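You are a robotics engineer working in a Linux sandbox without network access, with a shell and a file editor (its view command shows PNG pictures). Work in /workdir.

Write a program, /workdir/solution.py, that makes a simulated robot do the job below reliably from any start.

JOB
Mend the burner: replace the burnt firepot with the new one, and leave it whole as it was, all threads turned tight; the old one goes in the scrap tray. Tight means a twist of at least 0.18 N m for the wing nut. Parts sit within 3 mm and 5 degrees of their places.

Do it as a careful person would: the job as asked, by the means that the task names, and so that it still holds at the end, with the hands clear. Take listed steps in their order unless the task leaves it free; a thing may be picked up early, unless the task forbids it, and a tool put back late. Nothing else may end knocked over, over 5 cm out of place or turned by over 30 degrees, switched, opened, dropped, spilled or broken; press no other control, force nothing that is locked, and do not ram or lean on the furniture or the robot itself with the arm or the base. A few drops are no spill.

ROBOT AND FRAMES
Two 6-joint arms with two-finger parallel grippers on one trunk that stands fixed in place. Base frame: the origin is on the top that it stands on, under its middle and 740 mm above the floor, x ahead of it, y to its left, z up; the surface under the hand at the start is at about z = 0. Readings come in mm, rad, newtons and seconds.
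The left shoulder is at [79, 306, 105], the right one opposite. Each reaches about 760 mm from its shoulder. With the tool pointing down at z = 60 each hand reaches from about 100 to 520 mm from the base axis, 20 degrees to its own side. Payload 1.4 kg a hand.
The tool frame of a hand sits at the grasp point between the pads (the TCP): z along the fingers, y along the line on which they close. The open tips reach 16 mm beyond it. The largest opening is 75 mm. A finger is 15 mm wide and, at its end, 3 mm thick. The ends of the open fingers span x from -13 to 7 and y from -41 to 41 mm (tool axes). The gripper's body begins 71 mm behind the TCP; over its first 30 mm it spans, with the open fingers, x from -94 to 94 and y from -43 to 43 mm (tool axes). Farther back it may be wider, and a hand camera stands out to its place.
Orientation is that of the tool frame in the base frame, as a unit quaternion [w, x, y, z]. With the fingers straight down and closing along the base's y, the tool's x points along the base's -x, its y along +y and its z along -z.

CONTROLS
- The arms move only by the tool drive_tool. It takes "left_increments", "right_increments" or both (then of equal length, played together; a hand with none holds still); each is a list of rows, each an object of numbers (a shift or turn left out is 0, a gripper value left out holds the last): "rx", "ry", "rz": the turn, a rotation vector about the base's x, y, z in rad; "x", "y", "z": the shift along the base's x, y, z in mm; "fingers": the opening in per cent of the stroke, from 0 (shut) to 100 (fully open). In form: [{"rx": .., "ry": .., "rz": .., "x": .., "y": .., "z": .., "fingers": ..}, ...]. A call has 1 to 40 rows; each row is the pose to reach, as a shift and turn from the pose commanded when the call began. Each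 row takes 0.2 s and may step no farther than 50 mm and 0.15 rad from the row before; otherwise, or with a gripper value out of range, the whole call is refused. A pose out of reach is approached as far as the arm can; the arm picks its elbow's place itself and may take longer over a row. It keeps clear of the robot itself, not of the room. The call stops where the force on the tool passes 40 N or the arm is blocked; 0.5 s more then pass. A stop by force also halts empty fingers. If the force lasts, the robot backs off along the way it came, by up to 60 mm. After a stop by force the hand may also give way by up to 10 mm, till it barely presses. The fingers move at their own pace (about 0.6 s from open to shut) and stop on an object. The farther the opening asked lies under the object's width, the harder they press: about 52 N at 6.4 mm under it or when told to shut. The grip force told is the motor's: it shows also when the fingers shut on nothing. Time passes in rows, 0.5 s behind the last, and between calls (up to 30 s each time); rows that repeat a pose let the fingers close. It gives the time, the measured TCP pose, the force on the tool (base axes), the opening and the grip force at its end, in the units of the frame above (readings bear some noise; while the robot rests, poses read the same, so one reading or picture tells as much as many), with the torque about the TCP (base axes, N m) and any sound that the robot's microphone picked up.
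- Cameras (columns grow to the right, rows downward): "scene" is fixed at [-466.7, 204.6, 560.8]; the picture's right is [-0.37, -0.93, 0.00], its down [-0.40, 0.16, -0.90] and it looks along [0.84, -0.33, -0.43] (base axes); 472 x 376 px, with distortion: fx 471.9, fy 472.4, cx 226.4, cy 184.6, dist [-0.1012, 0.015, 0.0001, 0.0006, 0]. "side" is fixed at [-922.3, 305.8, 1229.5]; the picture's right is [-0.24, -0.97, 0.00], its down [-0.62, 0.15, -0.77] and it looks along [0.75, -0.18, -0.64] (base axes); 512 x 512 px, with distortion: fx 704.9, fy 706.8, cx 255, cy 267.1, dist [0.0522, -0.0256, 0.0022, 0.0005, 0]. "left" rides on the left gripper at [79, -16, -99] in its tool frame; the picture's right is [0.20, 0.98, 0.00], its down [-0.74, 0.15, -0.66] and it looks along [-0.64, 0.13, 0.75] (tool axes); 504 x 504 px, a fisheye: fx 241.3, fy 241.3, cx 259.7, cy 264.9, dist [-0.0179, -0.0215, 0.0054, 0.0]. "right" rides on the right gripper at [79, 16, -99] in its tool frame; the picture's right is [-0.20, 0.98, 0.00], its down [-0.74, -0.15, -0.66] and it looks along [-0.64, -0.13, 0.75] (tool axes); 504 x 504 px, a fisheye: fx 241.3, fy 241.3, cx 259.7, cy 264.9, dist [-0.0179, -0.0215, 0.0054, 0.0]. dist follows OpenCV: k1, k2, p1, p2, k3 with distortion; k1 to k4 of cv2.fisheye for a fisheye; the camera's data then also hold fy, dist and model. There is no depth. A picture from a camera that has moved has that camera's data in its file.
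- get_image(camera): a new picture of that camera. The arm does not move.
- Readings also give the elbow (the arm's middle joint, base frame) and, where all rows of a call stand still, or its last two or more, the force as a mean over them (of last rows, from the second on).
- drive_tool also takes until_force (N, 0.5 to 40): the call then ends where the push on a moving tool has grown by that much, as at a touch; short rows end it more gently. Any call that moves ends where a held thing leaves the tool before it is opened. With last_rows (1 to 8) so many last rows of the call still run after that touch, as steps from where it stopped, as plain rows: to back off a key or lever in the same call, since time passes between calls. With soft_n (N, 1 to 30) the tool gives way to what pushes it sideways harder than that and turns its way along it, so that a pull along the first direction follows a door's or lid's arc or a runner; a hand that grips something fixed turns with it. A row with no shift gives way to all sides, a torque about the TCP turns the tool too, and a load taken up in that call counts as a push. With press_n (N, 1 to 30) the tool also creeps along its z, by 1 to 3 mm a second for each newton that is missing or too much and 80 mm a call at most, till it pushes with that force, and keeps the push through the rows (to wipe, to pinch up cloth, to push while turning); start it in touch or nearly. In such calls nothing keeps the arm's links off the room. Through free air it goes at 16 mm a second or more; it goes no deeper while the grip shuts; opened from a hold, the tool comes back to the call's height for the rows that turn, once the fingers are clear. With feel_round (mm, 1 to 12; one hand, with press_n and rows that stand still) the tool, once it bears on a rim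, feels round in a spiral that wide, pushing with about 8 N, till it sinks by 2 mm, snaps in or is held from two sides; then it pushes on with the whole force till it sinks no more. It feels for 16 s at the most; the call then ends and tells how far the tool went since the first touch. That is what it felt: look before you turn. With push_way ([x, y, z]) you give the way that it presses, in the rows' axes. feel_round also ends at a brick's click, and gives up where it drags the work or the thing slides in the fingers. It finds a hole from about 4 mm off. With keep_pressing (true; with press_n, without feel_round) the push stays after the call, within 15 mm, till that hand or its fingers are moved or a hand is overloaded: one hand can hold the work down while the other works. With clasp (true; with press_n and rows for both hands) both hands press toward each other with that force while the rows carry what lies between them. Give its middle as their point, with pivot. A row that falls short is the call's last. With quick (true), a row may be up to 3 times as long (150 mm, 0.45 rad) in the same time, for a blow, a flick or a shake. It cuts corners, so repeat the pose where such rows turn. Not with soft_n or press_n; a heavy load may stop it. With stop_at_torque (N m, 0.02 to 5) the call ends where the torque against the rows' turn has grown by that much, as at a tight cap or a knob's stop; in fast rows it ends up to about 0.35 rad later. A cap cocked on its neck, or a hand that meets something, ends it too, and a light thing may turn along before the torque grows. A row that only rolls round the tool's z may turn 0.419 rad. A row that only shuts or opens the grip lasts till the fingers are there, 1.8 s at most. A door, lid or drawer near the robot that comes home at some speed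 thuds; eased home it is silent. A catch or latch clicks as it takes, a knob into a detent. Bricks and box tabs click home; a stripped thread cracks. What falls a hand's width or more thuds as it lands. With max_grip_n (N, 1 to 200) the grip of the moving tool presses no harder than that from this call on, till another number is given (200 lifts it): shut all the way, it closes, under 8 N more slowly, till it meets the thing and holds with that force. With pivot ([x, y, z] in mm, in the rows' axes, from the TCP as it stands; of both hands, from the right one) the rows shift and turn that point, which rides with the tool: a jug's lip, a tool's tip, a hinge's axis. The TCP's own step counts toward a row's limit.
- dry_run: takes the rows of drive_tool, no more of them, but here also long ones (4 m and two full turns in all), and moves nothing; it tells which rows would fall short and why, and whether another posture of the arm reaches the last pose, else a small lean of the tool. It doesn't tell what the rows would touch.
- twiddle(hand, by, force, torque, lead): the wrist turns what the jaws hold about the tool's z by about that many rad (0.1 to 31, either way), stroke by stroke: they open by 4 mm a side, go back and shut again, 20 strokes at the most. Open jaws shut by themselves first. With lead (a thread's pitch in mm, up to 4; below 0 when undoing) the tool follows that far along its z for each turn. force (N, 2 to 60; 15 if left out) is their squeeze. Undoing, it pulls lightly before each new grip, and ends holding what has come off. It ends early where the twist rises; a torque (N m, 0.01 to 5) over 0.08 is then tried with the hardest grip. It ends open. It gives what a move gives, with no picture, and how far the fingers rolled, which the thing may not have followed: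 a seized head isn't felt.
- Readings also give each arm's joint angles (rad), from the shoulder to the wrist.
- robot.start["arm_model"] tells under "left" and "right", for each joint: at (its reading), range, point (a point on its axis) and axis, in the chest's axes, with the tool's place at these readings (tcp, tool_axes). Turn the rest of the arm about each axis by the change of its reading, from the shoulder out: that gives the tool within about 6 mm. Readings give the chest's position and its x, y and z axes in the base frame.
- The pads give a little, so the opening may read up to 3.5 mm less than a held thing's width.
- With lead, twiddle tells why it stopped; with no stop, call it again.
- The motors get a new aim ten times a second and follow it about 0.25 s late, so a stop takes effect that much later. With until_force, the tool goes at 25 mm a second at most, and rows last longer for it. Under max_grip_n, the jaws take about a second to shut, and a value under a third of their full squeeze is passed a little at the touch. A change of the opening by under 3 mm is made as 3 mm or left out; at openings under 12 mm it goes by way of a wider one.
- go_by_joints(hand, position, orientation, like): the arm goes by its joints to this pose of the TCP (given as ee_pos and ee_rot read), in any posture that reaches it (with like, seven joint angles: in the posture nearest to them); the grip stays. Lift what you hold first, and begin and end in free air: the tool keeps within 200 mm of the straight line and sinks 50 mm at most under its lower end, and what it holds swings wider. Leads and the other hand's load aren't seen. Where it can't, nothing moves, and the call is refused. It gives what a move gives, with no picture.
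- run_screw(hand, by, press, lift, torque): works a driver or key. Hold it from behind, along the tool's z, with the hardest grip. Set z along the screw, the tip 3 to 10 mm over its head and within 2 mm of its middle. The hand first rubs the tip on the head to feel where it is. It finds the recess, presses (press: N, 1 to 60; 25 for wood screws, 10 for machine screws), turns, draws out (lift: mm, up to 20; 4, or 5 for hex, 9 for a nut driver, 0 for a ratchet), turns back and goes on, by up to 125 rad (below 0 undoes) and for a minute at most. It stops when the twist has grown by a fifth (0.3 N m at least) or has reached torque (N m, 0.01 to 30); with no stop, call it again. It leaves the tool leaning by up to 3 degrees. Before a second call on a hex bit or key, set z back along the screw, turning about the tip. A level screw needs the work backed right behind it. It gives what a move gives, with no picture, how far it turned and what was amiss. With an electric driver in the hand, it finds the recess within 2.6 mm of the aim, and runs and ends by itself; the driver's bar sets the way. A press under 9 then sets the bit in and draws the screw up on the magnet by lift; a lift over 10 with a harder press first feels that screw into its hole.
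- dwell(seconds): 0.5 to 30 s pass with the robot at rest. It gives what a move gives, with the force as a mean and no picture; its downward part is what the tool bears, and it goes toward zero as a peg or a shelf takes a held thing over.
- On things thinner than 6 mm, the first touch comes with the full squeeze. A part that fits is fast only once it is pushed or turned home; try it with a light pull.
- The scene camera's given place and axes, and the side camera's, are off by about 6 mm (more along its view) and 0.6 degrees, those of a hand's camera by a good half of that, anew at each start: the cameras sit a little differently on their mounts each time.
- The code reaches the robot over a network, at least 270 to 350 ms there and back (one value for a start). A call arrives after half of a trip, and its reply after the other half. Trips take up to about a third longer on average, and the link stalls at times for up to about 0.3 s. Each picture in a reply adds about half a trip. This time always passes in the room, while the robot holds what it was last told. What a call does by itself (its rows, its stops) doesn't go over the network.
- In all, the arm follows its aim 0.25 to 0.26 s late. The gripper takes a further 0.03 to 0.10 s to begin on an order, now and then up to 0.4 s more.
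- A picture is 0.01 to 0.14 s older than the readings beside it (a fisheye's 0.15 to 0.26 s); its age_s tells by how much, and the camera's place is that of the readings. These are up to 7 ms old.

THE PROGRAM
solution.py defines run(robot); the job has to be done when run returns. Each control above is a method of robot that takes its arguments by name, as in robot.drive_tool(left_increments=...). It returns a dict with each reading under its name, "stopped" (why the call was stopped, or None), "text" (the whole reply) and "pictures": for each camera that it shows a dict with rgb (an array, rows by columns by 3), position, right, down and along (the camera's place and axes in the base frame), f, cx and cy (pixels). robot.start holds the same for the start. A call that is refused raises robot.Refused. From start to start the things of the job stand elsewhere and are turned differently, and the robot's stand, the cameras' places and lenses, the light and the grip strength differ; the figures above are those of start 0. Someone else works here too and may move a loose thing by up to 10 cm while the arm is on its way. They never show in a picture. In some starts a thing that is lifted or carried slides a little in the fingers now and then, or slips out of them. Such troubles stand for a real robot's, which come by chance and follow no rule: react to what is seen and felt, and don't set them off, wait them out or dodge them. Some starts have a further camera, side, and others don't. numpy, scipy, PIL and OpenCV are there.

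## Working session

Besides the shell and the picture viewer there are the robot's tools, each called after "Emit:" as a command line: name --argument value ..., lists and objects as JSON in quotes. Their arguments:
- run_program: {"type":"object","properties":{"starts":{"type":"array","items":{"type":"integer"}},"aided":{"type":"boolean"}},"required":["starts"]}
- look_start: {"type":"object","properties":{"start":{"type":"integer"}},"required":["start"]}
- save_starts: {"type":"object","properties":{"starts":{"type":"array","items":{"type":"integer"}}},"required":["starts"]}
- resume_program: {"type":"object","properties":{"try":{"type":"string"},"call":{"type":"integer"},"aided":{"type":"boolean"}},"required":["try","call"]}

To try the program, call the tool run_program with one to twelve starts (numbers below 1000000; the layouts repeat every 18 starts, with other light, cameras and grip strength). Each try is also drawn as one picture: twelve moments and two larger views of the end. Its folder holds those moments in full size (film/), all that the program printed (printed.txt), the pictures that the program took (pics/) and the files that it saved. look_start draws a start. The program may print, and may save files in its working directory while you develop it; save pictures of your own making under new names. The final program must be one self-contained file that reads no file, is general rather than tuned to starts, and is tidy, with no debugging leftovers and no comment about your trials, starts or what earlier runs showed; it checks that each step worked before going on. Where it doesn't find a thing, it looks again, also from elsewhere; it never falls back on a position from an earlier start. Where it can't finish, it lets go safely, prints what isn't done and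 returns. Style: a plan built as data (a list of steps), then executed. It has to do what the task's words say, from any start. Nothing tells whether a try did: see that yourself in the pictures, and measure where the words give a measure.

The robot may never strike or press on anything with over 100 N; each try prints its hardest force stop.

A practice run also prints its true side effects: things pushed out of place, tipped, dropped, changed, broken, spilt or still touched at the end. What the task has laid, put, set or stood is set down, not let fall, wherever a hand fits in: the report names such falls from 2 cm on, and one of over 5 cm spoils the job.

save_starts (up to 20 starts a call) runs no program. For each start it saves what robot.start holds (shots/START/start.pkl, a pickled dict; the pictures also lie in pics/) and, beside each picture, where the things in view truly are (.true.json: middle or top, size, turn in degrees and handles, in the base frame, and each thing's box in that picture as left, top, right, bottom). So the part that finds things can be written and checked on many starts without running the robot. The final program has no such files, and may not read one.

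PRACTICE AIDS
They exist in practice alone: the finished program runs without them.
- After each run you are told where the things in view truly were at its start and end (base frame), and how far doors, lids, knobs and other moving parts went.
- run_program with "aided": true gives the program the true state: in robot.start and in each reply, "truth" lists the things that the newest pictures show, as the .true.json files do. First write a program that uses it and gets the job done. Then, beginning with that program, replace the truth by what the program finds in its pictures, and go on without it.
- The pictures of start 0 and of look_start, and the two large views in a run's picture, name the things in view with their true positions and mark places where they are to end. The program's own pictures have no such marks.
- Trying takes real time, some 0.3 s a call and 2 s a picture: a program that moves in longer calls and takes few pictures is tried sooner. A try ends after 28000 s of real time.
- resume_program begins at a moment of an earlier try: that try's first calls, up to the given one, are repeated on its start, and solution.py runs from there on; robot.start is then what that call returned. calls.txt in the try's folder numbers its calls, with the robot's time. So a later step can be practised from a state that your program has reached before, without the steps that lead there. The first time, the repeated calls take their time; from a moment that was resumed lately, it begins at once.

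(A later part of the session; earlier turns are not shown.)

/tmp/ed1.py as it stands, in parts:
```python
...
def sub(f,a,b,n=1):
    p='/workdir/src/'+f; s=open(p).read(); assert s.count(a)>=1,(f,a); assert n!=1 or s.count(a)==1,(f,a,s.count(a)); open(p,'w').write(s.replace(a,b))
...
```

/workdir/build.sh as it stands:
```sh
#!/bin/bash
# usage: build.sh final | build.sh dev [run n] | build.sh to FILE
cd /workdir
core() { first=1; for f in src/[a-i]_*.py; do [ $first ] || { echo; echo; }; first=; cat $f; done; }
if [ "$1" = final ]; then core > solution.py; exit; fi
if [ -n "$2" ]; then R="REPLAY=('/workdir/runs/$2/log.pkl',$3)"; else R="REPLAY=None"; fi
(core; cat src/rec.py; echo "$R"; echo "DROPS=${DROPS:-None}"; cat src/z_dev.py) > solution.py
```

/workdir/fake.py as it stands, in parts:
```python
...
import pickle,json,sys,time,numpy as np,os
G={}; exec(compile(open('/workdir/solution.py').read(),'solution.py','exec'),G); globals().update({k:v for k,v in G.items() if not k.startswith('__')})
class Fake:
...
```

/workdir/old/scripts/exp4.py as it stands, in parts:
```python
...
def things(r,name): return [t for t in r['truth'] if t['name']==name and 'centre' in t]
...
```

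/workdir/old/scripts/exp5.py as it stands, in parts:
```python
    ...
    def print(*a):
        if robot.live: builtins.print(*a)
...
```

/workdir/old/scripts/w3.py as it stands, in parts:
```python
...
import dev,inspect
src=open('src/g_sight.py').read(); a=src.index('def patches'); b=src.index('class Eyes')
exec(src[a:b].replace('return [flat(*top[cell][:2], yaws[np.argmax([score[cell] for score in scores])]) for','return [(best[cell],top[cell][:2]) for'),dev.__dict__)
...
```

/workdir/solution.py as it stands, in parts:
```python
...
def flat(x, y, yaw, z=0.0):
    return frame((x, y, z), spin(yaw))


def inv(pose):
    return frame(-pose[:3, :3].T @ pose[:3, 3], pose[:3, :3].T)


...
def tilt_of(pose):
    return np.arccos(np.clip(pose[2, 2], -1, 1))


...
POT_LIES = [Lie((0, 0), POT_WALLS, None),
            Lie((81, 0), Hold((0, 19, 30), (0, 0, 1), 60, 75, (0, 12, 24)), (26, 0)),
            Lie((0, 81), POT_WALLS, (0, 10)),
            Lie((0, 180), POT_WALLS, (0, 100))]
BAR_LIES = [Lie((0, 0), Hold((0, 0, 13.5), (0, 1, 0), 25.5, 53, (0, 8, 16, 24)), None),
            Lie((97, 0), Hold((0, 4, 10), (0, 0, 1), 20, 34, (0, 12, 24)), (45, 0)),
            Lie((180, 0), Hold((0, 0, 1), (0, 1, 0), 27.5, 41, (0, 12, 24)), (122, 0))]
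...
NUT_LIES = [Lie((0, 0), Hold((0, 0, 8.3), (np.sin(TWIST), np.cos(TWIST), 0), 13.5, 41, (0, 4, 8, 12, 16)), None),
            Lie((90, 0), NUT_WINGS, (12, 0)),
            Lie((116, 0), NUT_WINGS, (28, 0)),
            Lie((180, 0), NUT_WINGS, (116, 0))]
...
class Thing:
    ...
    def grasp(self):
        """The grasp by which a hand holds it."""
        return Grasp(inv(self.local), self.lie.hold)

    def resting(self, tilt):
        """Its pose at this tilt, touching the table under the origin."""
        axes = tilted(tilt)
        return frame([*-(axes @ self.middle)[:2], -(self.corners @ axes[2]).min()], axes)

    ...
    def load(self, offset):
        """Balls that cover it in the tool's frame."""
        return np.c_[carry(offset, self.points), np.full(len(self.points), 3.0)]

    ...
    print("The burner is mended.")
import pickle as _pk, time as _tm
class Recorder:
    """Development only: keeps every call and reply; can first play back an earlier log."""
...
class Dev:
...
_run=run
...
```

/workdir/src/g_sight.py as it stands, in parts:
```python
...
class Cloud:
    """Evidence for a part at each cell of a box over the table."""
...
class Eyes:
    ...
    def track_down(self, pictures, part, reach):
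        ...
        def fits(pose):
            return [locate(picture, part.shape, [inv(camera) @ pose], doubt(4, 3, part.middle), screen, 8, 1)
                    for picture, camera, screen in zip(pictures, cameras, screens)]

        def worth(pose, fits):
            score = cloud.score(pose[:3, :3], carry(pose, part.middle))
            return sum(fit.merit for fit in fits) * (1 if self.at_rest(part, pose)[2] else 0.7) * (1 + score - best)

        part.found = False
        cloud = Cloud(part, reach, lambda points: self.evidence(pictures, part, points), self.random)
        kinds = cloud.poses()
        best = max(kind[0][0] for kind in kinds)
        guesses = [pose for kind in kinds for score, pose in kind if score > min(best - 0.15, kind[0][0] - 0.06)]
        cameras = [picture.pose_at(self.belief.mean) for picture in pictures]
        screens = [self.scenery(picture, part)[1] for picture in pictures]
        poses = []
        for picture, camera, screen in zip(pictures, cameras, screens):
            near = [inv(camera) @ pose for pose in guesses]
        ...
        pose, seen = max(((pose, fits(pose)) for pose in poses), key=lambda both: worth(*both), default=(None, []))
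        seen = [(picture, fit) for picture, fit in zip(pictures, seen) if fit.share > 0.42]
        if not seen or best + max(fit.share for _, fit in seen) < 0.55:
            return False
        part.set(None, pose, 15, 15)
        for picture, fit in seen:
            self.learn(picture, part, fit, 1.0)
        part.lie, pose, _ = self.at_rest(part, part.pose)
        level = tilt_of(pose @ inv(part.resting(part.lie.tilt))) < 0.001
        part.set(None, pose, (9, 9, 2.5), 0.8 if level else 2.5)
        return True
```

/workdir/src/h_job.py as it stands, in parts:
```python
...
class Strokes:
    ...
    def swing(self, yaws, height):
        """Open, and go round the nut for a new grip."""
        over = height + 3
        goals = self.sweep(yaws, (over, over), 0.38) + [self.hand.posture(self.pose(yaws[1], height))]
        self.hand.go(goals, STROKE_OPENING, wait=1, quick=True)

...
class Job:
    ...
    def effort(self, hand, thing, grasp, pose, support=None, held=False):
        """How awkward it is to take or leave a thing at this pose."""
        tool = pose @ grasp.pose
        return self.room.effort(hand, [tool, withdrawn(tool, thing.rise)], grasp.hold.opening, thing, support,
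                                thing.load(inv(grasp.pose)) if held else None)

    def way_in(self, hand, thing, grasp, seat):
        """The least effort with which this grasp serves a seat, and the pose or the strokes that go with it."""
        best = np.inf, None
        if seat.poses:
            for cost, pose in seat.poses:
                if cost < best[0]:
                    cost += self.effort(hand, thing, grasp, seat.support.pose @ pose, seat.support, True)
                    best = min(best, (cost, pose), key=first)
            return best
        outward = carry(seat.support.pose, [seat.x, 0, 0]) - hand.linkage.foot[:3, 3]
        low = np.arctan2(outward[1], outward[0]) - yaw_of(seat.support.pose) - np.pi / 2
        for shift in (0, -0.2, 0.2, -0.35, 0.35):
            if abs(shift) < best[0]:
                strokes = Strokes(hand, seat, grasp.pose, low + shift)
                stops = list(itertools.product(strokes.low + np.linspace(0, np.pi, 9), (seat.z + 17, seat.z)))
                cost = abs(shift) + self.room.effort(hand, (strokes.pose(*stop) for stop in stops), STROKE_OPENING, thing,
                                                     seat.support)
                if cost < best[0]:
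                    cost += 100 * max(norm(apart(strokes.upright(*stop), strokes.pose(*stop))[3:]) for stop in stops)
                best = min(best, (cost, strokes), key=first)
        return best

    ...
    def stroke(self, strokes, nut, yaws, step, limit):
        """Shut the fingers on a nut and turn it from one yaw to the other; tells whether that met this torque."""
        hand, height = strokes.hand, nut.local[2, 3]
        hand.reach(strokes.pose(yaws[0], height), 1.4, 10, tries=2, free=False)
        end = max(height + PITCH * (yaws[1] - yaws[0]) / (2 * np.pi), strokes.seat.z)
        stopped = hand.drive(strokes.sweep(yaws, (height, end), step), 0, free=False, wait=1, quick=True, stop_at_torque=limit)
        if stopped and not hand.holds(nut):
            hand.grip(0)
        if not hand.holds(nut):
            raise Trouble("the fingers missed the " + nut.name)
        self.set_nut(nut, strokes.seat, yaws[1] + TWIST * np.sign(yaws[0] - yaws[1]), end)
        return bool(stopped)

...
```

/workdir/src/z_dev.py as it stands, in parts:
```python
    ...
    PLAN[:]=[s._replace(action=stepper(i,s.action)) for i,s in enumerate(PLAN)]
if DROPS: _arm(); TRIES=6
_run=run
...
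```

View /workdir/pics/z.png

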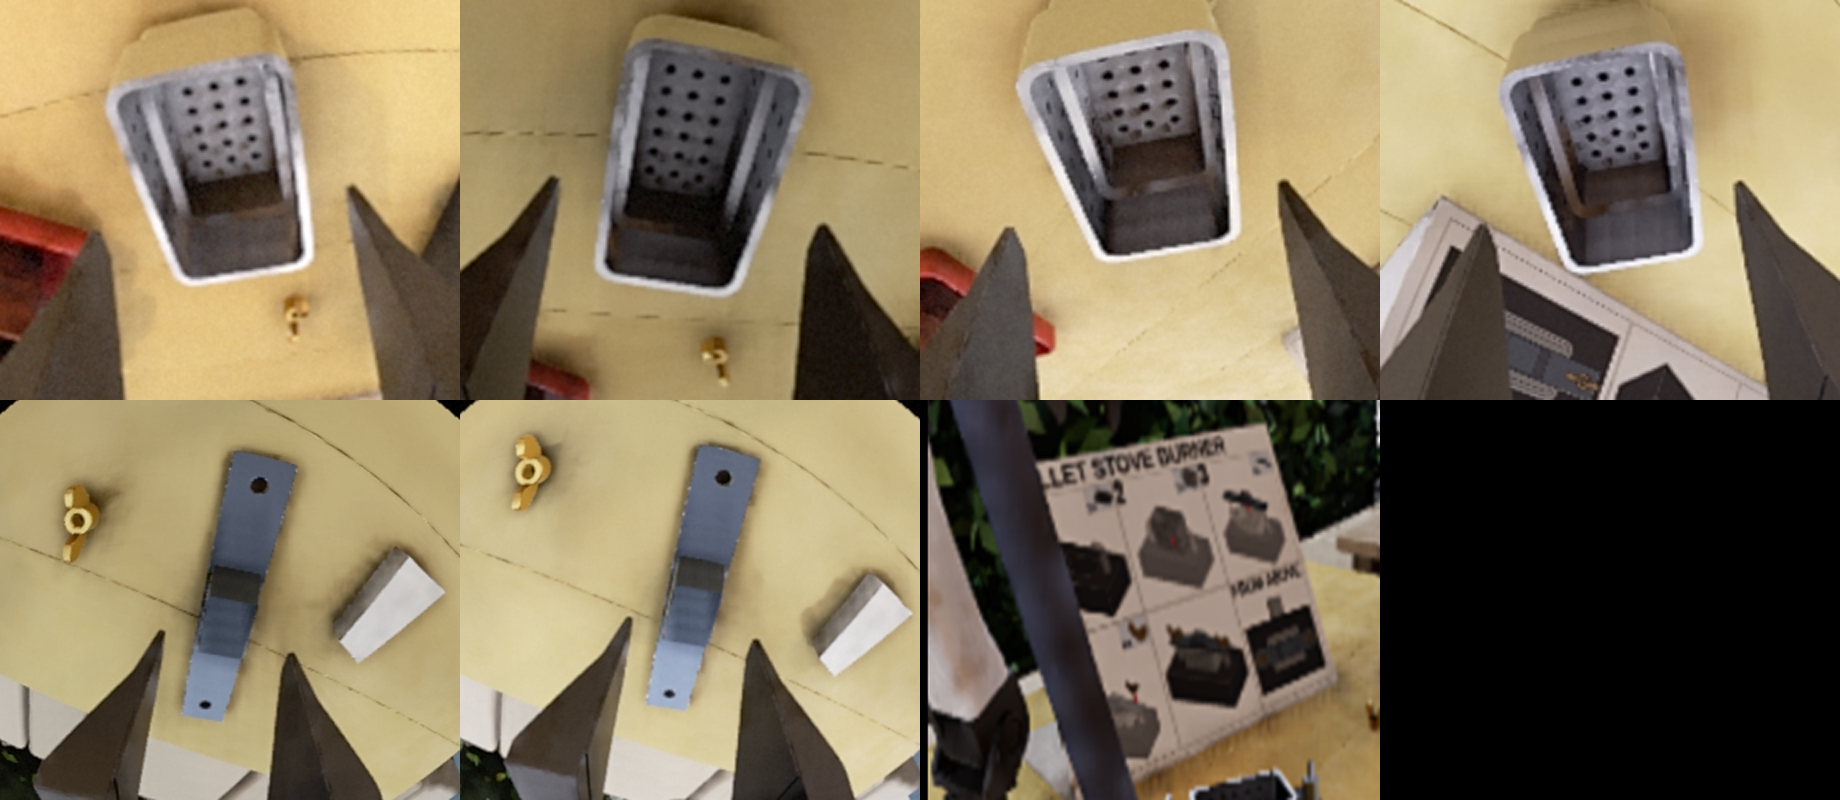

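```bash
cd /workdir; cat > /tmp/e25.py <<'EOF'
import sys; sys.path.insert(0,'/tmp')
from ed1 import sub
G='g_sight.py'; H='h_job.py'
sub(G,'''        part.found = False
        cloud = Cloud(''','''        part.found, heading = False, part.pose[:3, 0]
        cloud = Cloud(''')
sub(G,'''        level = tilt_of(pose @ inv(part.resting(part.lie.tilt))) < 0.001
''','''        if part.standing and pose[:3, 0] @ heading < 0:
            pose = pose @ flat(0, 0, np.pi)
        level = tilt_of(pose @ inv(part.resting(part.lie.tilt))) < 0.001
''')
sub(H,'STROKE_OPENING, wait=1, quick=True)','STROKE_OPENING, wait=2, quick=True)')
sub(H,'0, free=False, wait=1, quick=True','0, free=False, wait=2, quick=True')
sub(H,'''        if seat.poses:
            for cost, pose in seat.poses:
                if cost < best[0]:
                    cost += self.effort(hand, thing, grasp, seat.support.pose @ pose, seat.support, True)
''','''        if seat.poses:
            askew = 22 * max(np.pi - tilt_of(grasp.pose) - 0.5, 0) if seat.entry else 0
            for cost, pose in seat.poses:
                if cost + askew < best[0]:
                    cost += askew + self.effort(hand, thing, grasp, seat.support.pose @ pose, seat.support, True)
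''')
EOF
./py /tmp/e25.py; ./build.sh dev; ./py fake.py 2 6 11 | paste - - | cut -c1-170; DROPS="{('first nut',True):.25,('second nut',True):.25,('bar',True):.3,('old pot',True):.4,('new pot',False):.5,('bar',False):.4,('first nut',False):.3,('second nut',False):.3}" ./build.sh dev; sed -i 's/if DROPS: _arm(); TRIES=6/if DROPS: _arm(); TRIES=7/' src/z_dev.py solution.py
```

```text
2 The burner is mended.	  cpu 31 t 698 calls 323 leaf {} ['r0', 'r0', 'r0', 'r0', 'r55', 'r0', 'r0', 'r0', 'r0']
6 The burner is mended.	  cpu 28 t 671 calls 306 leaf {'wake': -2} ['r0', 'r0', 'r0', 'r42', 'r16', 'r0', 'r0', 'r0']
11 The burner is mended.	  cpu 34 t 709 calls 311 leaf {'wake': 18, 'discard': 29} ['l8', 'l0', 'l0', 'l42', 'r8', 'l0', 'l8', 'l0']
```

Emit:
run_program --starts '[84,85,86,87,88,90,91,92,93,94,95,96]' --aided true

```text
start 84: the program ran to its end; ended at 1401 s after 637 calls; force stops 0; side effects: none; picture: runs/017_start84/film.png
truly, at the start (base frame, mm): burner base middle [304.0, -141.0, 48.0], turned -79.0 degrees; new firepot middle [226.0, -433.0, 30.0], turned -127.0 degrees; baffle bar middle [289.0, -144.0, 92.0], turned -79.0 degrees; wing nut middle [276.0, -77.0, 98.0], turned -79.0 degrees; wing nut middle [303.0, -211.0, 98.0], turned -79.0 degrees; burnt firepot middle [289.0, -144.0, 52.0], turned -79.0 degrees; scrap tray top [477.0, -562.0, 4.0], turned -16.0 degrees; leaflet middle [650.0, -256.0, 133.0], turned -79.0 degrees; scrap tray middle [477.0, -562.0, 11.0], turned -16.0 degrees; white tile shard middle [680.0, 250.0, 9.0], turned 179.0 degrees
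truly, at the end (base frame, mm): burner base middle [305.0, -140.0, 48.0], turned -79.0 degrees; new firepot middle [291.0, -143.0, 52.0], turned -79.0 degrees; baffle bar middle [291.0, -144.0, 92.0], turned -79.0 degrees; wing nut middle [277.0, -76.0, 98.0], turned -50.0 degrees; wing nut middle [304.0, -210.0, 98.0], turned 107.0 degrees; burnt firepot middle [472.0, -558.0, 34.0], turned 165.0 degrees; scrap tray top [477.0, -562.0, 4.0], turned -16.0 degrees; scrap tray middle [477.0, -562.0, 11.0], turned -16.0 degrees; leaflet middle [650.0, -256.0, 133.0], turned -79.0 degrees
Trouble: the right arm was test drop
Trouble: the right arm was test drop
Trouble: the right arm was test drop
The burner is mended.

start 85: the program ran to its end; ended at 724 s after 300 calls; force stops 0; side effects: none; picture: runs/017_start85/film.png
truly, at the start (base frame, mm): burner base middle [266.0, 36.0, 48.0], turned -77.0 degrees; new firepot middle [432.0, -92.0, 30.0], turned 93.0 degrees; baffle bar middle [251.0, 32.0, 92.0], turned -77.0 degrees; wing nut middle [236.0, 99.0, 98.0], turned -77.0 degrees; wing nut middle [266.0, -34.0, 98.0], turned -77.0 degrees; burnt firepot middle [251.0, 32.0, 52.0], turned -77.0 degrees; scrap tray top [561.0, -341.0, 4.0], turned 62.0 degrees; leaflet middle [504.0, 208.0, 133.0], turned -44.0 degrees; scrap tray middle [561.0, -341.0, 11.0], turned 62.0 degrees; white tile shard middle [233.0, 445.0, 9.0], turned -136.0 degrees
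truly, at the end (base frame, mm): burner base middle [266.0, 36.0, 48.0], turned -77.0 degrees; new firepot middle [432.0, -92.0, 30.0], turned 93.0 degrees; baffle bar middle [288.0, 430.0, 10.0], turned 62.0 degrees; wing nut middle [401.0, 61.0, 11.0], turned 122.0 degrees; wing nut middle [307.0, -116.0, 11.0], turned -178.0 degrees; burnt firepot middle [477.0, -510.0, 30.0], turned 62.0 degrees; scrap tray top [561.0, -341.0, 4.0], turned 62.0 degrees; scrap tray middle [561.0, -341.0, 11.0], turned 62.0 degrees; white tile shard middle [233.0, 445.0, 9.0], turned -136.0 degrees; leaflet middle [504.0, 208.0, 133.0], turned -44.0 degrees
Trouble: the left arm was test drop
Trouble: the right arm was blocked
Trouble: the right arm was blocked
Trouble: the right arm was blocked
Trouble: the right arm was blocked
Trouble: the right arm was blocked
Trouble: the right arm was blocked
Trouble: the right arm was blocked
Trouble: the right arm was blocked
Not done: put the burnt firepot in the scrap tray; set the new firepot in the burner; put the baffle bar back; screw the first wing nut on, tight; screw the second wing nut on, tight; take the hands clear

start 86: the program ran to its end; ended at 1484 s after 646 calls; force stops 0; side effects: none; picture: runs/017_start86/film.png
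truly, at the start (base frame, mm): burner base middle [210.0, -24.0, 48.0], turned -45.0 degrees; new firepot middle [273.0, -203.0, 30.0], turned 78.0 degrees; baffle bar middle [199.0, -34.0, 92.0], turned -45.0 degrees; wing nut middle [152.0, 14.0, 98.0], turned -45.0 degrees; wing nut middle [247.0, -83.0, 98.0], turned -45.0 degrees; burnt firepot middle [199.0, -34.0, 52.0], turned -45.0 degrees; scrap tray top [432.0, -88.0, 4.0], turned -7.0 degrees; leaflet middle [543.0, 197.0, 133.0], turned -49.0 degrees; scrap tray middle [432.0, -88.0, 11.0], turned -7.0 degrees; white tile shard middle [163.0, 516.0, 9.0], turned -136.0 degrees
truly, at the end (base frame, mm): burner base middle [210.0, -24.0, 48.0], turned -45.0 degrees; new firepot middle [199.0, -34.0, 52.0], turned -45.0 degrees; baffle bar middle [199.0, -36.0, 92.0], turned -46.0 degrees; wing nut middle [152.0, 14.0, 98.0], turned 13.0 degrees; wing nut middle [247.0, -83.0, 98.0], turned 133.0 degrees; burnt firepot middle [432.0, -87.0, 34.0], turned -7.0 degrees; scrap tray top [432.0, -88.0, 4.0], turned -7.0 degrees; white tile shard middle [163.0, 516.0, 9.0], turned -136.0 degrees; leaflet middle [543.0, 197.0, 133.0], turned -49.0 degrees; scrap tray middle [432.0, -88.0, 11.0], turned -7.0 degrees
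Trouble: the right arm was test drop
Trouble: the right arm was test drop
Trouble: the left arm was test drop
The burner is mended.

start 87: the program ran to its end; ended at 1559 s after 695 calls; force stops 0; side effects: none; picture: runs/017_start87/film.png
truly, at the start (base frame, mm): burner base middle [235.0, 47.0, 48.0], turned -93.0 degrees; new firepot middle [236.0, -277.0, 30.0], turned 133.0 degrees; baffle bar middle [220.0, 48.0, 92.0], turned -93.0 degrees; wing nut middle [223.0, 116.0, 98.0], turned -93.0 degrees; wing nut middle [217.0, -20.0, 98.0], turned -93.0 degrees; burnt firepot middle [220.0, 48.0, 52.0], turned -93.0 degrees; scrap tray top [424.0, -283.0, 4.0], turned 171.0 degrees; scrap tray middle [424.0, -283.0, 11.0], turned 171.0 degrees; leaflet middle [528.0, 121.0, 133.0], turned -43.0 degrees; white tile shard middle [163.0, 516.0, 9.0], turned -136.0 degrees
truly, at the end (base frame, mm): burner base middle [235.0, 47.0, 48.0], turned -93.0 degrees; new firepot middle [221.0, 49.0, 52.0], turned -93.0 degrees; baffle bar middle [221.0, 49.0, 92.0], turned -92.0 degrees; wing nut middle [223.0, 116.0, 98.0], turned -81.0 degrees; wing nut middle [217.0, -20.0, 98.0], turned 146.0 degrees; burnt firepot middle [425.0, -283.0, 34.0], turned 171.0 degrees; scrap tray top [424.0, -283.0, 4.0], turned 171.0 degrees; scrap tray middle [424.0, -283.0, 11.0], turned 171.0 degrees; white tile shard middle [163.0, 516.0, 9.0], turned -136.0 degrees; leaflet middle [528.0, 121.0, 133.0], turned -43.0 degrees
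Trouble: the left arm was test drop
Trouble: the right arm was test drop
Trouble: the left arm was test drop
Trouble: the right arm was test drop
Trouble: the left arm was blocked
Trouble: the left arm was blocked
The burner is mended.

start 88: the program ran to its end; ended at 1306 s after 570 calls; force stops 0; side effects: none; picture: runs/017_start88/film.png
truly, at the start (base frame, mm): burner base middle [324.0, -146.0, 48.0], turned -81.0 degrees; new firepot middle [352.0, -353.0, 30.0], turned -116.0 degrees; baffle bar middle [309.0, -148.0, 92.0], turned -81.0 degrees; wing nut middle [299.0, -81.0, 98.0], turned -81.0 degrees; wing nut middle [320.0, -215.0, 98.0], turned -81.0 degrees; burnt firepot middle [309.0, -148.0, 52.0], turned -81.0 degrees; scrap tray top [338.0, -577.0, 4.0], turned 23.0 degrees; leaflet middle [698.0, -225.0, 133.0], turned -92.0 degrees; white tile shard middle [680.0, 250.0, 9.0], turned 179.0 degrees; scrap tray middle [338.0, -577.0, 11.0], turned 23.0 degrees
truly, at the end (base frame, mm): burner base middle [324.0, -146.0, 48.0], turned -81.0 degrees; new firepot middle [310.0, -149.0, 52.0], turned 99.0 degrees; baffle bar middle [309.0, -148.0, 92.0], turned -81.0 degrees; wing nut middle [299.0, -81.0, 98.0], turned 127.0 degrees; wing nut middle [320.0, -215.0, 98.0], turned 103.0 degrees; burnt firepot middle [338.0, -578.0, 34.0], turned 23.0 degrees; scrap tray top [338.0, -577.0, 4.0], turned 23.0 degrees; scrap tray middle [338.0, -577.0, 11.0], turned 23.0 degrees
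Trouble: the right arm was test drop
Trouble: the right arm was test drop
Trouble: the new pot didn't come along
Trouble: the right arm was blocked
Trouble: the right arm was test drop
The burner is mended.

start 90: the program ran to its end; ended at 917 s after 415 calls; force stops 0; side effects: burner bridge on the floor; picture: runs/017_start90/film.png
truly, at the start (base frame, mm): burner base middle [250.0, 88.0, 48.0], turned -58.0 degrees; new firepot middle [288.0, -143.0, 30.0], turned 48.0 degrees; baffle bar middle [238.0, 81.0, 92.0], turned -58.0 degrees; wing nut middle [202.0, 138.0, 98.0], turned -58.0 degrees; wing nut middle [273.0, 23.0, 98.0], turned -58.0 degrees; burnt firepot middle [238.0, 81.0, 52.0], turned -58.0 degrees; scrap tray top [455.0, -184.0, 4.0], turned 11.0 degrees; scrap tray middle [455.0, -184.0, 11.0], turned 11.0 degrees; white tile shard middle [163.0, 516.0, 9.0], turned -136.0 degrees; leaflet middle [524.0, 174.0, 133.0], turned -40.0 degrees
truly, at the end (base frame, mm): burner base middle [250.0, 88.0, 48.0], turned -58.0 degrees; new firepot middle [238.0, 80.0, 52.0], turned 122.0 degrees; baffle bar middle [729.0, 1122.0, -730.0], turned -141.0 degrees; wing nut middle [296.0, 422.0, 11.0], turned 59.0 degrees; wing nut middle [374.0, -24.0, 11.0], turned -149.0 degrees; burnt firepot middle [454.0, -184.0, 34.0], turned -169.0 degrees; scrap tray top [455.0, -184.0, 4.0], turned 11.0 degrees; white tile shard middle [163.0, 516.0, 9.0], turned -136.0 degrees; leaflet middle [524.0, 174.0, 133.0], turned -40.0 degrees; scrap tray middle [455.0, -184.0, 11.0], turned 11.0 degrees
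Trouble: the left arm was test drop
Trouble: the bar isn't where it was
Trouble: the bar wasn't in sight
Trouble: the bar isn't where it was
Trouble: the fingers missed the bar
Trouble: the fingers missed the bar
Trouble: the fingers missed the bar
Not done: put the baffle bar back; screw the first wing nut on, tight; screw the second wing nut on, tight; take the hands clear

start 91: the program ran to its end; ended at 1656 s after 748 calls; force stops 0; side effects: none; picture: runs/017_start91/film.png
truly, at the start (base frame, mm): burner base middle [399.0, 183.0, 48.0], turned -23.0 degrees; new firepot middle [224.0, -56.0, 30.0], turned 174.0 degrees; baffle bar middle [394.0, 169.0, 92.0], turned -23.0 degrees; wing nut middle [331.0, 195.0, 98.0], turned -23.0 degrees; wing nut middle [456.0, 142.0, 98.0], turned -23.0 degrees; burnt firepot middle [394.0, 169.0, 52.0], turned -23.0 degrees; scrap tray top [430.0, -177.0, 4.0], turned 64.0 degrees; scrap tray middle [430.0, -177.0, 11.0], turned 64.0 degrees; leaflet middle [647.0, 148.0, 133.0], turned -83.0 degrees
truly, at the end (base frame, mm): burner base middle [400.0, 183.0, 48.0], turned -23.0 degrees; new firepot middle [394.0, 169.0, 52.0], turned 157.0 degrees; baffle bar middle [393.0, 169.0, 92.0], turned -23.0 degrees; wing nut middle [331.0, 196.0, 98.0], turned 65.0 degrees; wing nut middle [456.0, 142.0, 98.0], turned 64.0 degrees; burnt firepot middle [428.0, -178.0, 34.0], turned 64.0 degrees; scrap tray top [430.0, -177.0, 4.0], turned 64.0 degrees; scrap tray middle [430.0, -177.0, 11.0], turned 64.0 degrees
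Trouble: the old pot didn't come along
Trouble: the left arm was test drop
Trouble: the left arm was test drop
Trouble: the fingers missed the first nut
The burner is mended.

start 92: the program ran to its end; ended at 1305 s after 586 calls; force stops 0; side effects: none; picture: runs/017_start92/film.png
truly, at the start (base frame, mm): burner base middle [303.0, -61.0, 48.0], turned -68.0 degrees; new firepot middle [408.0, -207.0, 30.0], turned 22.0 degrees; baffle bar middle [289.0, -67.0, 92.0], turned -68.0 degrees; wing nut middle [263.0, -4.0, 98.0], turned -68.0 degrees; wing nut middle [314.0, -130.0, 98.0], turned -68.0 degrees; burnt firepot middle [289.0, -67.0, 52.0], turned -68.0 degrees; scrap tray top [743.0, -276.0, 4.0], turned 82.0 degrees; white tile shard middle [304.0, 374.0, 9.0], turned -136.0 degrees; leaflet middle [549.0, 60.0, 133.0], turned -31.0 degrees; scrap tray middle [743.0, -276.0, 11.0], turned 82.0 degrees
truly, at the end (base frame, mm): burner base middle [302.0, -62.0, 48.0], turned -68.0 degrees; new firepot middle [288.0, -68.0, 52.0], turned 112.0 degrees; baffle bar middle [288.0, -68.0, 92.0], turned -68.0 degrees; wing nut middle [263.0, -4.0, 98.0], turned 140.0 degrees; wing nut middle [314.0, -130.0, 98.0], turned 121.0 degrees; burnt firepot middle [745.0, -275.0, 34.0], turned 7.0 degrees; scrap tray top [743.0, -276.0, 4.0], turned 82.0 degrees; white tile shard middle [304.0, 374.0, 9.0], turned -136.0 degrees
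Trouble: the right arm was test drop
Trouble: the right arm was test drop
Trouble: the right arm was test drop
Trouble: the new pot didn't come along
The burner is mended.

start 93: the program ran to its end; ended at 1385 s after 598 calls; force stops 0; side effects: none; picture: runs/017_start93/film.png
truly, at the start (base frame, mm): burner base middle [313.0, -40.0, 48.0], turned -64.0 degrees; new firepot middle [312.0, -230.0, 30.0], turned 135.0 degrees; baffle bar middle [300.0, -46.0, 92.0], turned -64.0 degrees; wing nut middle [270.0, 15.0, 98.0], turned -64.0 degrees; wing nut middle [330.0, -107.0, 98.0], turned -64.0 degrees; burnt firepot middle [300.0, -46.0, 52.0], turned -64.0 degrees; scrap tray top [467.0, -332.0, 4.0], turned 51.0 degrees; scrap tray middle [467.0, -332.0, 11.0], turned 51.0 degrees; white tile shard middle [127.0, 480.0, 9.0], turned -136.0 degrees; leaflet middle [444.0, 139.0, 133.0], turned -47.0 degrees
truly, at the end (base frame, mm): burner base middle [313.0, -40.0, 48.0], turned -64.0 degrees; new firepot middle [301.0, -46.0, 52.0], turned 116.0 degrees; baffle bar middle [300.0, -46.0, 92.0], turned -63.0 degrees; wing nut middle [270.0, 15.0, 98.0], turned 138.0 degrees; wing nut middle [330.0, -107.0, 98.0], turned 126.0 degrees; burnt firepot middle [469.0, -331.0, 34.0], turned 51.0 degrees; scrap tray top [467.0, -332.0, 4.0], turned 51.0 degrees; leaflet middle [443.0, 139.0, 133.0], turned -47.0 degrees; white tile shard middle [127.0, 480.0, 9.0], turned -136.0 degrees; scrap tray middle [467.0, -332.0, 11.0], turned 51.0 degrees
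Trouble: the new pot isn't where it was
Trouble: the right arm was test drop
Trouble: the right arm was test drop
The burner is mended.

start 94: the program ran to its end; ended at 1511 s after 724 calls; force stops 1, the hardest at 40 N; side effects: none; picture: runs/017_start94/film.png
truly, at the start (base frame, mm): burner base middle [175.0, 56.0, 48.0], turned -35.0 degrees; new firepot middle [366.0, 58.0, 30.0], turned -60.0 degrees; baffle bar middle [167.0, 43.0, 92.0], turned -35.0 degrees; wing nut middle [111.0, 82.0, 98.0], turned -35.0 degrees; wing nut middle [223.0, 5.0, 98.0], turned -35.0 degrees; burnt firepot middle [167.0, 43.0, 52.0], turned -35.0 degrees; scrap tray top [692.0, 88.0, 4.0], turned 101.0 degrees; leaflet middle [399.0, 327.0, 133.0], turned -13.0 degrees; scrap tray middle [692.0, 88.0, 11.0], turned 101.0 degrees
truly, at the end (base frame, mm): burner base middle [176.0, 56.0, 48.0], turned -35.0 degrees; new firepot middle [167.0, 43.0, 52.0], turned -35.0 degrees; baffle bar middle [167.0, 43.0, 92.0], turned -35.0 degrees; wing nut middle [111.0, 82.0, 98.0], turned 4.0 degrees; wing nut middle [223.0, 5.0, 98.0], turned 25.0 degrees; burnt firepot middle [695.0, 89.0, 34.0], turned -20.0 degrees; scrap tray top [695.0, 88.0, 4.0], turned 101.0 degrees; leaflet middle [399.0, 327.0, 133.0], turned -13.0 degrees
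Trouble: the left arm was test drop
Trouble: the left arm was stopped in row 2 (left hand): the force on the tool passed its limit at 40 N (the readings ar
Trouble: the left arm was test drop
Trouble: the left arm was stopped in row 4 (left hand): the held thing left the tool; the commanded pose is now the mea
Trouble: the left arm was test drop
Trouble: the left arm was test drop
The burner is mended.

start 95: the program ran to its end; ended at 1307 s after 633 calls; force stops 0; side effects: none; picture: runs/017_start95/film.png
truly, at the start (base frame, mm): burner base middle [392.0, -94.0, 48.0], turned -32.0 degrees; new firepot middle [204.0, 65.0, 30.0], turned 14.0 degrees; baffle bar middle [385.0, -107.0, 92.0], turned -32.0 degrees; wing nut middle [327.0, -71.0, 98.0], turned -32.0 degrees; wing nut middle [442.0, -143.0, 98.0], turned -32.0 degrees; burnt firepot middle [385.0, -107.0, 52.0], turned -32.0 degrees; scrap tray top [454.0, -355.0, 4.0], turned 51.0 degrees; scrap tray middle [454.0, -355.0, 11.0], turned 51.0 degrees; leaflet middle [530.0, 124.0, 133.0], turned -48.0 degrees; white tile shard middle [127.0, 480.0, 9.0], turned -136.0 degrees
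truly, at the end (base frame, mm): burner base middle [392.0, -94.0, 48.0], turned -32.0 degrees; new firepot middle [384.0, -107.0, 52.0], turned -32.0 degrees; baffle bar middle [383.0, -107.0, 92.0], turned -32.0 degrees; wing nut middle [327.0, -70.0, 98.0], turned 127.0 degrees; wing nut middle [442.0, -143.0, 98.0], turned 106.0 degrees; burnt firepot middle [454.0, -353.0, 34.0], turned 51.0 degrees; scrap tray top [454.0, -355.0, 4.0], turned 51.0 degrees; scrap tray middle [454.0, -355.0, 11.0], turned 51.0 degrees; leaflet middle [530.0, 124.0, 133.0], turned -48.0 degrees
Trouble: the right arm was test drop
Trouble: the right arm was test drop
Trouble: the first nut didn't come along
The burner is mended.

start 96: the program did not end by itself; ended at 635 s after 285 calls; force stops 0; side effects: none; picture: runs/017_start96/film.png
truly, at the start (base frame, mm): burner base middle [312.0, -173.0, 48.0], turned 8.0 degrees; new firepot middle [515.0, -257.0, 30.0], turned 143.0 degrees; baffle bar middle [314.0, -188.0, 92.0], turned 8.0 degrees; wing nut middle [247.0, -197.0, 98.0], turned 8.0 degrees; wing nut middle [382.0, -178.0, 98.0], turned 8.0 degrees; burnt firepot middle [314.0, -188.0, 52.0], turned 8.0 degrees; scrap tray top [612.0, -77.0, 4.0], turned 131.0 degrees; leaflet middle [480.0, 196.0, 133.0], turned 16.0 degrees; scrap tray middle [612.0, -77.0, 11.0], turned 131.0 degrees
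truly, at the end (base frame, mm): burner base middle [312.0, -173.0, 48.0], turned 8.0 degrees; new firepot middle [315.0, -187.0, 52.0], turned -172.0 degrees; baffle bar middle [313.0, -188.0, 92.0], turned 8.0 degrees; wing nut middle [312.0, -309.0, 11.0], turned 40.0 degrees; wing nut middle [448.0, -377.0, 11.0], turned -121.0 degrees; burnt firepot middle [610.0, -79.0, 34.0], turned 11.0 degrees; scrap tray top [610.0, -79.0, 4.0], turned 131.0 degrees; leaflet middle [480.0, 196.0, 133.0], turned 16.0 degrees; scrap tray middle [610.0, -79.0, 11.0], turned 131.0 degrees
Trouble: the right arm was test drop
```

```bash
cd /workdir; ls runs/017_start96; tail -5 runs/017_start96/notes.txt | cut -c1-170; tail -3 runs/017_start96/printed.txt; tail -3 runs/017_start96/calls.txt; grep -n "TESTDROP\|track_down" runs/017_start96/notes.txt | cut -c1-170; echo; n=$(grep -n "blocked" runs/017_start85/notes.txt | head -1 | cut -d: -f1); sed -n "$((n-14)),$((n+30))p" runs/017_start85/notes.txt | cut -c1-170
```

```text
calls.txt
film
film.png
notes.txt
pics
printed.txt
solution.py
281 627   see burner OK ex0.72/218/c1 d [1.1 -0.6 -0.5 -0.2 -0.1 0.2] at [310.6 -185.4 0.9 8.6 0.5] err [-3 2 0 1] tilt0 
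281 627   way right vias 0 gap 35 
283 630   see burner OK ex0.77/362/c2 d [-1.6 -2.3 -0.5 -0.4 0.2 0.2] at [309.8 -186.1 0.9 8.6 0.5] err [-4 2 0 1] tilt0 
283 630   way right vias 0 gap 33 
285 634   see burner OK ex0.83/404/c0 d [0.3 -0.2 -0.5 0.1 -0.0 -0.1] at [309.9 -186.1 0.8 8.6 0.5] err [-4 2 0 1] tilt0 
Trouble: the right arm was test drop
283 630.9 s get_image
284 634.3 s drive_tool
285 634.7 s get_image
326:273 615    TESTDROP first nut [309.2 -309.3 96.1 40.0 0.7] in burner [-19.4 -122.0 95.6 31.6 0.2]

229 605      see burner OK ex0.83/331/c0 d [-1.1 0.4 0.3 0.1 0.1 0.1] at [244.7 28.6 1.2 -79.9 0.1] err [-7 -4 1 -3] tilt0 
229 605     aim right burner 1.10
231 608      reach miss 0.9 [0.0 -0.2 1.8] F[2 4 0] 
232 608      see burner OK ex0.80/363/c0 d [0.2 -0.3 -1.4 -0.1 -0.0 -0.0] at [244.6 28.5 0.3 -79.9 0.2] err [-7 -4 -0 -3] tilt0 
233 610      reach miss 1.0 [-0.8 0.6 -0.4] F[1 -0 2] 
234 610      see burner OK ex0.79/361/c0 d [-0.0 -0.1 0.1 -0.0 0.0 0.0] at [244.5 28.5 0.3 -79.9 0.2] err [-7 -4 -0 -3] tilt0 
236 614     taken right gap 53.8 lean 0 
238 616     see old pot OK ex0.72/171/c0 d [-0.2 -0.0 1.1 0.1 0.2 -0.1] loc [0.8 0.0 52.3 -0.1 0.1 -179.9] err [-7 -5 2 -3] tilt1 
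239 618  set_down old pot tray
239 618   come_to right tray 55
239 618    way right vias 2 gap 11 
241 627    see old pot OK ex0.65/155/c0 d [0.1 0.0 -0.0 0.0 -0.0 -0.0] loc [0.8 0.0 52.3 -0.1 0.2 -179.9] err [-23 -18 9 -2] tilt10 
241 627    see tray OK ex0.77/96/c8 d [-0.2 4.2 8.6 0.1 0.3 0.1] at [539.2 -357.3 5.4 60.2 0.2] err [-22 -16 5 -2] tilt0 
241 627   aim right tray 1.50
243 632     !! Trouble('the right arm was blocked')
243 632 recover
245 636 discard old pot
245 636  fetch old pot
245 636  set_down old pot tray
245 636   come_to right tray 55
245 636    way right vias 0 gap 35 
247 638    see old pot OK ex0.65/155/c0 d [0.0 0.0 -0.0 0.0 -0.0 0.0] loc [0.9 -0.0 52.3 -0.2 0.2 -179.9] err [-21 -20 5 -2] tilt10 
247 638    see tray OK ex0.78/93/c5 d [-2.5 -0.9 0.8 -0.1 0.3 0.0] at [539.2 -358.5 5.9 60.2 0.3] err [-22 -17 5 -2] tilt0 
247 638   aim right tray 1.50
251 644     !! Trouble('the right arm was blocked')
251 644 recover
253 648 discard old pot
253 648  fetch old pot
253 648  set_down old pot tray
253 648   come_to right tray 55
253 648    way right vias 0 gap 35 
255 650    see old pot OK ex0.65/154/c0 d [0.0 -0.0 -0.0 0.0 0.0 0.0] loc [0.9 0.0 52.3 -0.2 0.2 -179.9] err [-22 -19 6 -3] tilt8 
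255 650    see tray OK ex0.78/98/c3 d [-0.5 0.3 0.7 -0.0 0.2 0.0] at [539.1 -358.7 6.2 60.3 0.4] err [-22 -18 6 -2] tilt0 
255 650   aim right tray 1.50
259 657     !! Trouble('the right arm was blocked')
259 657 recover
261 661 discard old pot
261 661  fetch old pot
261 661  set_down old pot tray
261 661   come_to right tray 55
261 661    way right vias 0 gap 35 
263 663    see old pot OK ex0.68/161/c0 d [-0.0 -0.0 -0.0 -0.0 0.0 -0.0] loc [0.8 0.0 52.3 -0.2 0.2 -179.9] err [-21 -19 6 -3] tilt8 
263 663    see tray OK ex0.74/93/c3 d [0.3 -1.2 0.5 -0.1 0.0 0.1] at [539.4 -358.8 6.4 60.3 0.4] err [-22 -18 6 -2] tilt0 
263 663   aim right tray 1.50
267 670     !! Trouble('the right arm was blocked')
```

```bash
cd /workdir; n=$(grep -n "TESTDROP" runs/017_start90/notes.txt | head -1 | cut -d: -f1); sed -n "$((n-12)),\$p" runs/017_start90/notes.txt | grep -v "see burner\|ways\|reach miss" | cut -c1-180 | head -50
```

```text
261 584      way left vias 2 gap 33 
263 590      see bar OK ex0.73/172/c1 d [0.5 -0.4 0.3 0.0 -0.1 -0.0] at [319.7 529.6 1.4 150.5 0.3] err [-1 5 1 -1] tilt0 
263 590     aim left bar 1.80
265 592      see bar OK ex0.73/191/c2 d [-0.4 0.6 -0.5 0.2 -0.1 -0.0] at [319.9 529.5 1.3 150.5 0.4] err [-1 5 1 -1] tilt0 
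265 592     aim left bar 1.10
267 594      see bar OK ex0.71/208/c0 d [0.0 0.4 -0.1 0.1 -0.1 0.2] at [319.9 529.4 1.3 150.6 0.4] err [-1 4 1 -0] tilt0 
269 597     taken left gap 23.7 lean 0 
271 599     see bar OK ex0.72/148/c0 d [0.1 -0.3 -0.0 0.1 -0.1 -0.0] loc [-0.1 -0.3 23.0 -0.1 -0.2 0.0] err [-1 4 2 -1] tilt0 
272 601  come_to left burner 63.00
272 601   way left vias 2 gap 24 cpu3.0
273 607   TESTDROP bar [423.0 465.3 315.0 124.5 38.4] in burner [-226.0 357.1 313.3 -177.6 38.4]
275 610   !! Trouble('the left arm was test drop')
275 610 recover
278 616 fit_in bar
278 616  fetch bar
278 616   search bar
279 617    way left vias 0 gap 40 
281 619    way left vias 2 gap 38 
283 624    way left vias 0 gap 43 
285 627    track_down bar True reach 200 [401.7 544.5 20.0 135.3 180.0] inb [-304 381 9] lie (180, 0) err [-327 -578 740 -84] tilt0 cpu9.1
285 627    way left vias 2 gap 24 
287 643    way left vias 2 gap 41 
289 648    way left vias 2 gap 43 
291 652    track_down bar True reach 70 [414.5 509.8 14.5 135.0 97.0] inb [-271 385 13] lie (97, 0) err [-308 -605 743 -84] tilt0 cpu7.1
291 652   take bar
291 652    pick bar
291 652     come_to left bar 57 34
292 661      way left vias 2 gap 22 
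294 668      see bar OK ex0.59/116/c5 d [-30.9 -6.3 1.1 1.7 0.4 -0.1] at [435.8 489.9 10.4 135.5 98.3] err [-286 -625 739 -84] tilt0 
294 668      !! Trouble("the bar isn't where it was")
294 668 recover
296 671 fit_in bar
296 671  fetch bar
296 671   take bar
296 671    pick bar
296 671     come_to left bar 57 34
297 673      way left vias 0 gap 41 
299 674      see bar OK ex0.59/110/c14 d [-5.5 -3.6 -0.3 0.9 0.0 -0.3] at [437.4 487.2 8.4 135.6 99.1] err [-285 -628 737 -83] tilt0 
299 674     aim left bar 1.80
301 676      see bar NO ex0.42/99/c3 d [-0.0 0.9 -0.1 -0.3 0.0 0.0] at [437.4 487.2 9.2 135.6 98.8] err [-285 -628 738 -83] tilt0 
301 676      !! Trouble("the bar wasn't in sight")
301 676 recover
304 682 fit_in bar
304 682  fetch bar
304 682   search bar
305 684    way left vias 0 gap 39 
307 686    way left vias 2 gap 22 
309 691    way left vias 2 gap 29 
311 695    track_down bar True reach 200 [419.1 528.2 0.0 131.5 0.0] inb [-280 390 10] lie (0, 0) err [-310 -594 740 -87] tilt0 cpu7.5
311 695    way left vias 2 gap 23 
```

```bash
cd /workdir; cat > rp.py <<'EOF'
"""rp.py RUN N: plays a run's log back through its own program up to call N, and pickles the job as it stood before that call."""
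import sys,os,pickle,types
run,stops=sys.argv[1],[int(a) for a in sys.argv[2:]]
M=types.ModuleType('solution'); sys.modules['solution']=M
exec(compile(open(f'/workdir/runs/{run}/solution.py').read(),'solution.py','exec'),M.__dict__)
d=f'/tmp/rp/{run}'; os.makedirs(d,exist_ok=True); os.chdir(d)
M.Dev.out=open('notes.txt','w'); rec=M.Dev.rec=M.Recorder(None,(f'/workdir/runs/{run}/log.pkl',10**6))
class Tap:
    start=rec.start; Refused=rec.Refused
    def __getattr__(s,name):
        def call(**k):
            i=len(rec.log)
            if i in stops:
                job=M.Dev.job
                for h in job.hands: h.robot=None
                pickle.dump(job,open(f'/tmp/rp/{run}_{i}.pkl','wb'))
                for h in job.hands: h.robot=s
                old=rec.old[i][1]; key=next((a for a in k if a.endswith('increments')),None)
                print(i,'same' if not key or abs(k[key][-1]['x']-old[key][-1]['x'])<.01 else 'DIFFERS',flush=True)
                if i==max(stops): os._exit(0)
            return getattr(rec,name)(**k)
        return call
M._run(Tap())
EOF
cat > jb.py <<'EOF'
"""job(run,i): a pickled job, under the present solution.py."""
import sys,pickle,types,numpy as np
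np.set_printoptions(precision=2,suppress=True,linewidth=170)
M=types.ModuleType('solution'); sys.modules['solution']=M
src=open('/workdir/solution.py').read(); exec(compile(src[:src.index('import pickle as _pk')] if 'import pickle as _pk' in src else src,'solution.py','exec'),M.__dict__)
globals().update({k:v for k,v in M.__dict__.items() if not k.startswith('__')})
def job(run,i):
    j=pickle.load(open(f'/tmp/rp/{run}_{i}.pkl','rb'))
    for t in j.things.values():
        if t.lies:
            new={'pot':POT_LIES,'bar':BAR_LIES,'nut':NUT_LIES}[t.name[-3:]]; t.lie=new[[l is t.lie for l in t.lies].index(True)]; t.lies=new
    return j
EOF
mkdir -p /tmp/rp; (./py rp.py 017_start85 242 243 248 > /tmp/rp85.txt 2>&1 &); time ./py rp.py 017_start90 273; sleep 5; cat /tmp/rp85.txt
```

```text
273 DIFFERS
Trouble: the left arm was blocked
Traceback (most recent call last):
  File "/workdir/rp.py", line 23, in <module>
    M._run(Tap())
    ~~~~~~^^^^^^^
  File "solution.py", line 2319, in run
    if attempt(robot, step.action, job, *arguments):
       ~~~~~~~^^^^^^^^^^^^^^^^^^^^^^^^^^^^^^^^^^^^^
  File "solution.py", line 2307, in attempt
    action(*arguments)
    ~~~~~~^^^^^^^^^^^^
  File "solution.py", line 2442, in f
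    def f(*x): Dev.step=i; return a(*x)
                                  ~^^^^
  File "solution.py", line 2374, in new
    try: r=old(self,*a,**k)
           ~~~^^^^^^^^^^^^^
  File "solution.py", line 2184, in take_off
    if self.on_stud(nut, seat):
       ~~~~~~~~~~~~^^^^^^^^^^^
  File "solution.py", line 2106, in on_stud
    self.search(nut)
    ~~~~~~~~~~~^^^^^
  File "solution.py", line 2374, in new
    try: r=old(self,*a,**k)
           ~~~^^^^^^^^^^^^^
  File "solution.py", line 1762, in search
    pictures = self.pictures_of(part.place * [1, 1, 0], 185)
  File "solution.py", line 1756, in pictures_of
    pictures.append(self.eyes.fix_view(self.busy.look(), self.burner))
                                       ~~~~~~~~~~~~~~^^
  File "solution.py", line 869, in look
    return self.frame_picture(self.robot.get_image(camera=self.side)["pictures"][self.side])
                              ~~~~~~~~~~~~~~~~~~~~^^^^^^^^^^^^^^^^^^
  File "/workdir/rp.py", line 21, in call
    return getattr(rec,name)(**k)
           ~~~~~~~~~~~~~~~~~^^^^^
  File "solution.py", line 2340, in call
    assert self.old[i][0]==name,(i,name,self.old[i][0])
           ^^^^^^^^^^^^^^^^^^^^
AssertionError: (77, 'get_image', 'drive_tool')
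real	0m59.229s
user	0m56.414s
sys	0m2.438s
```

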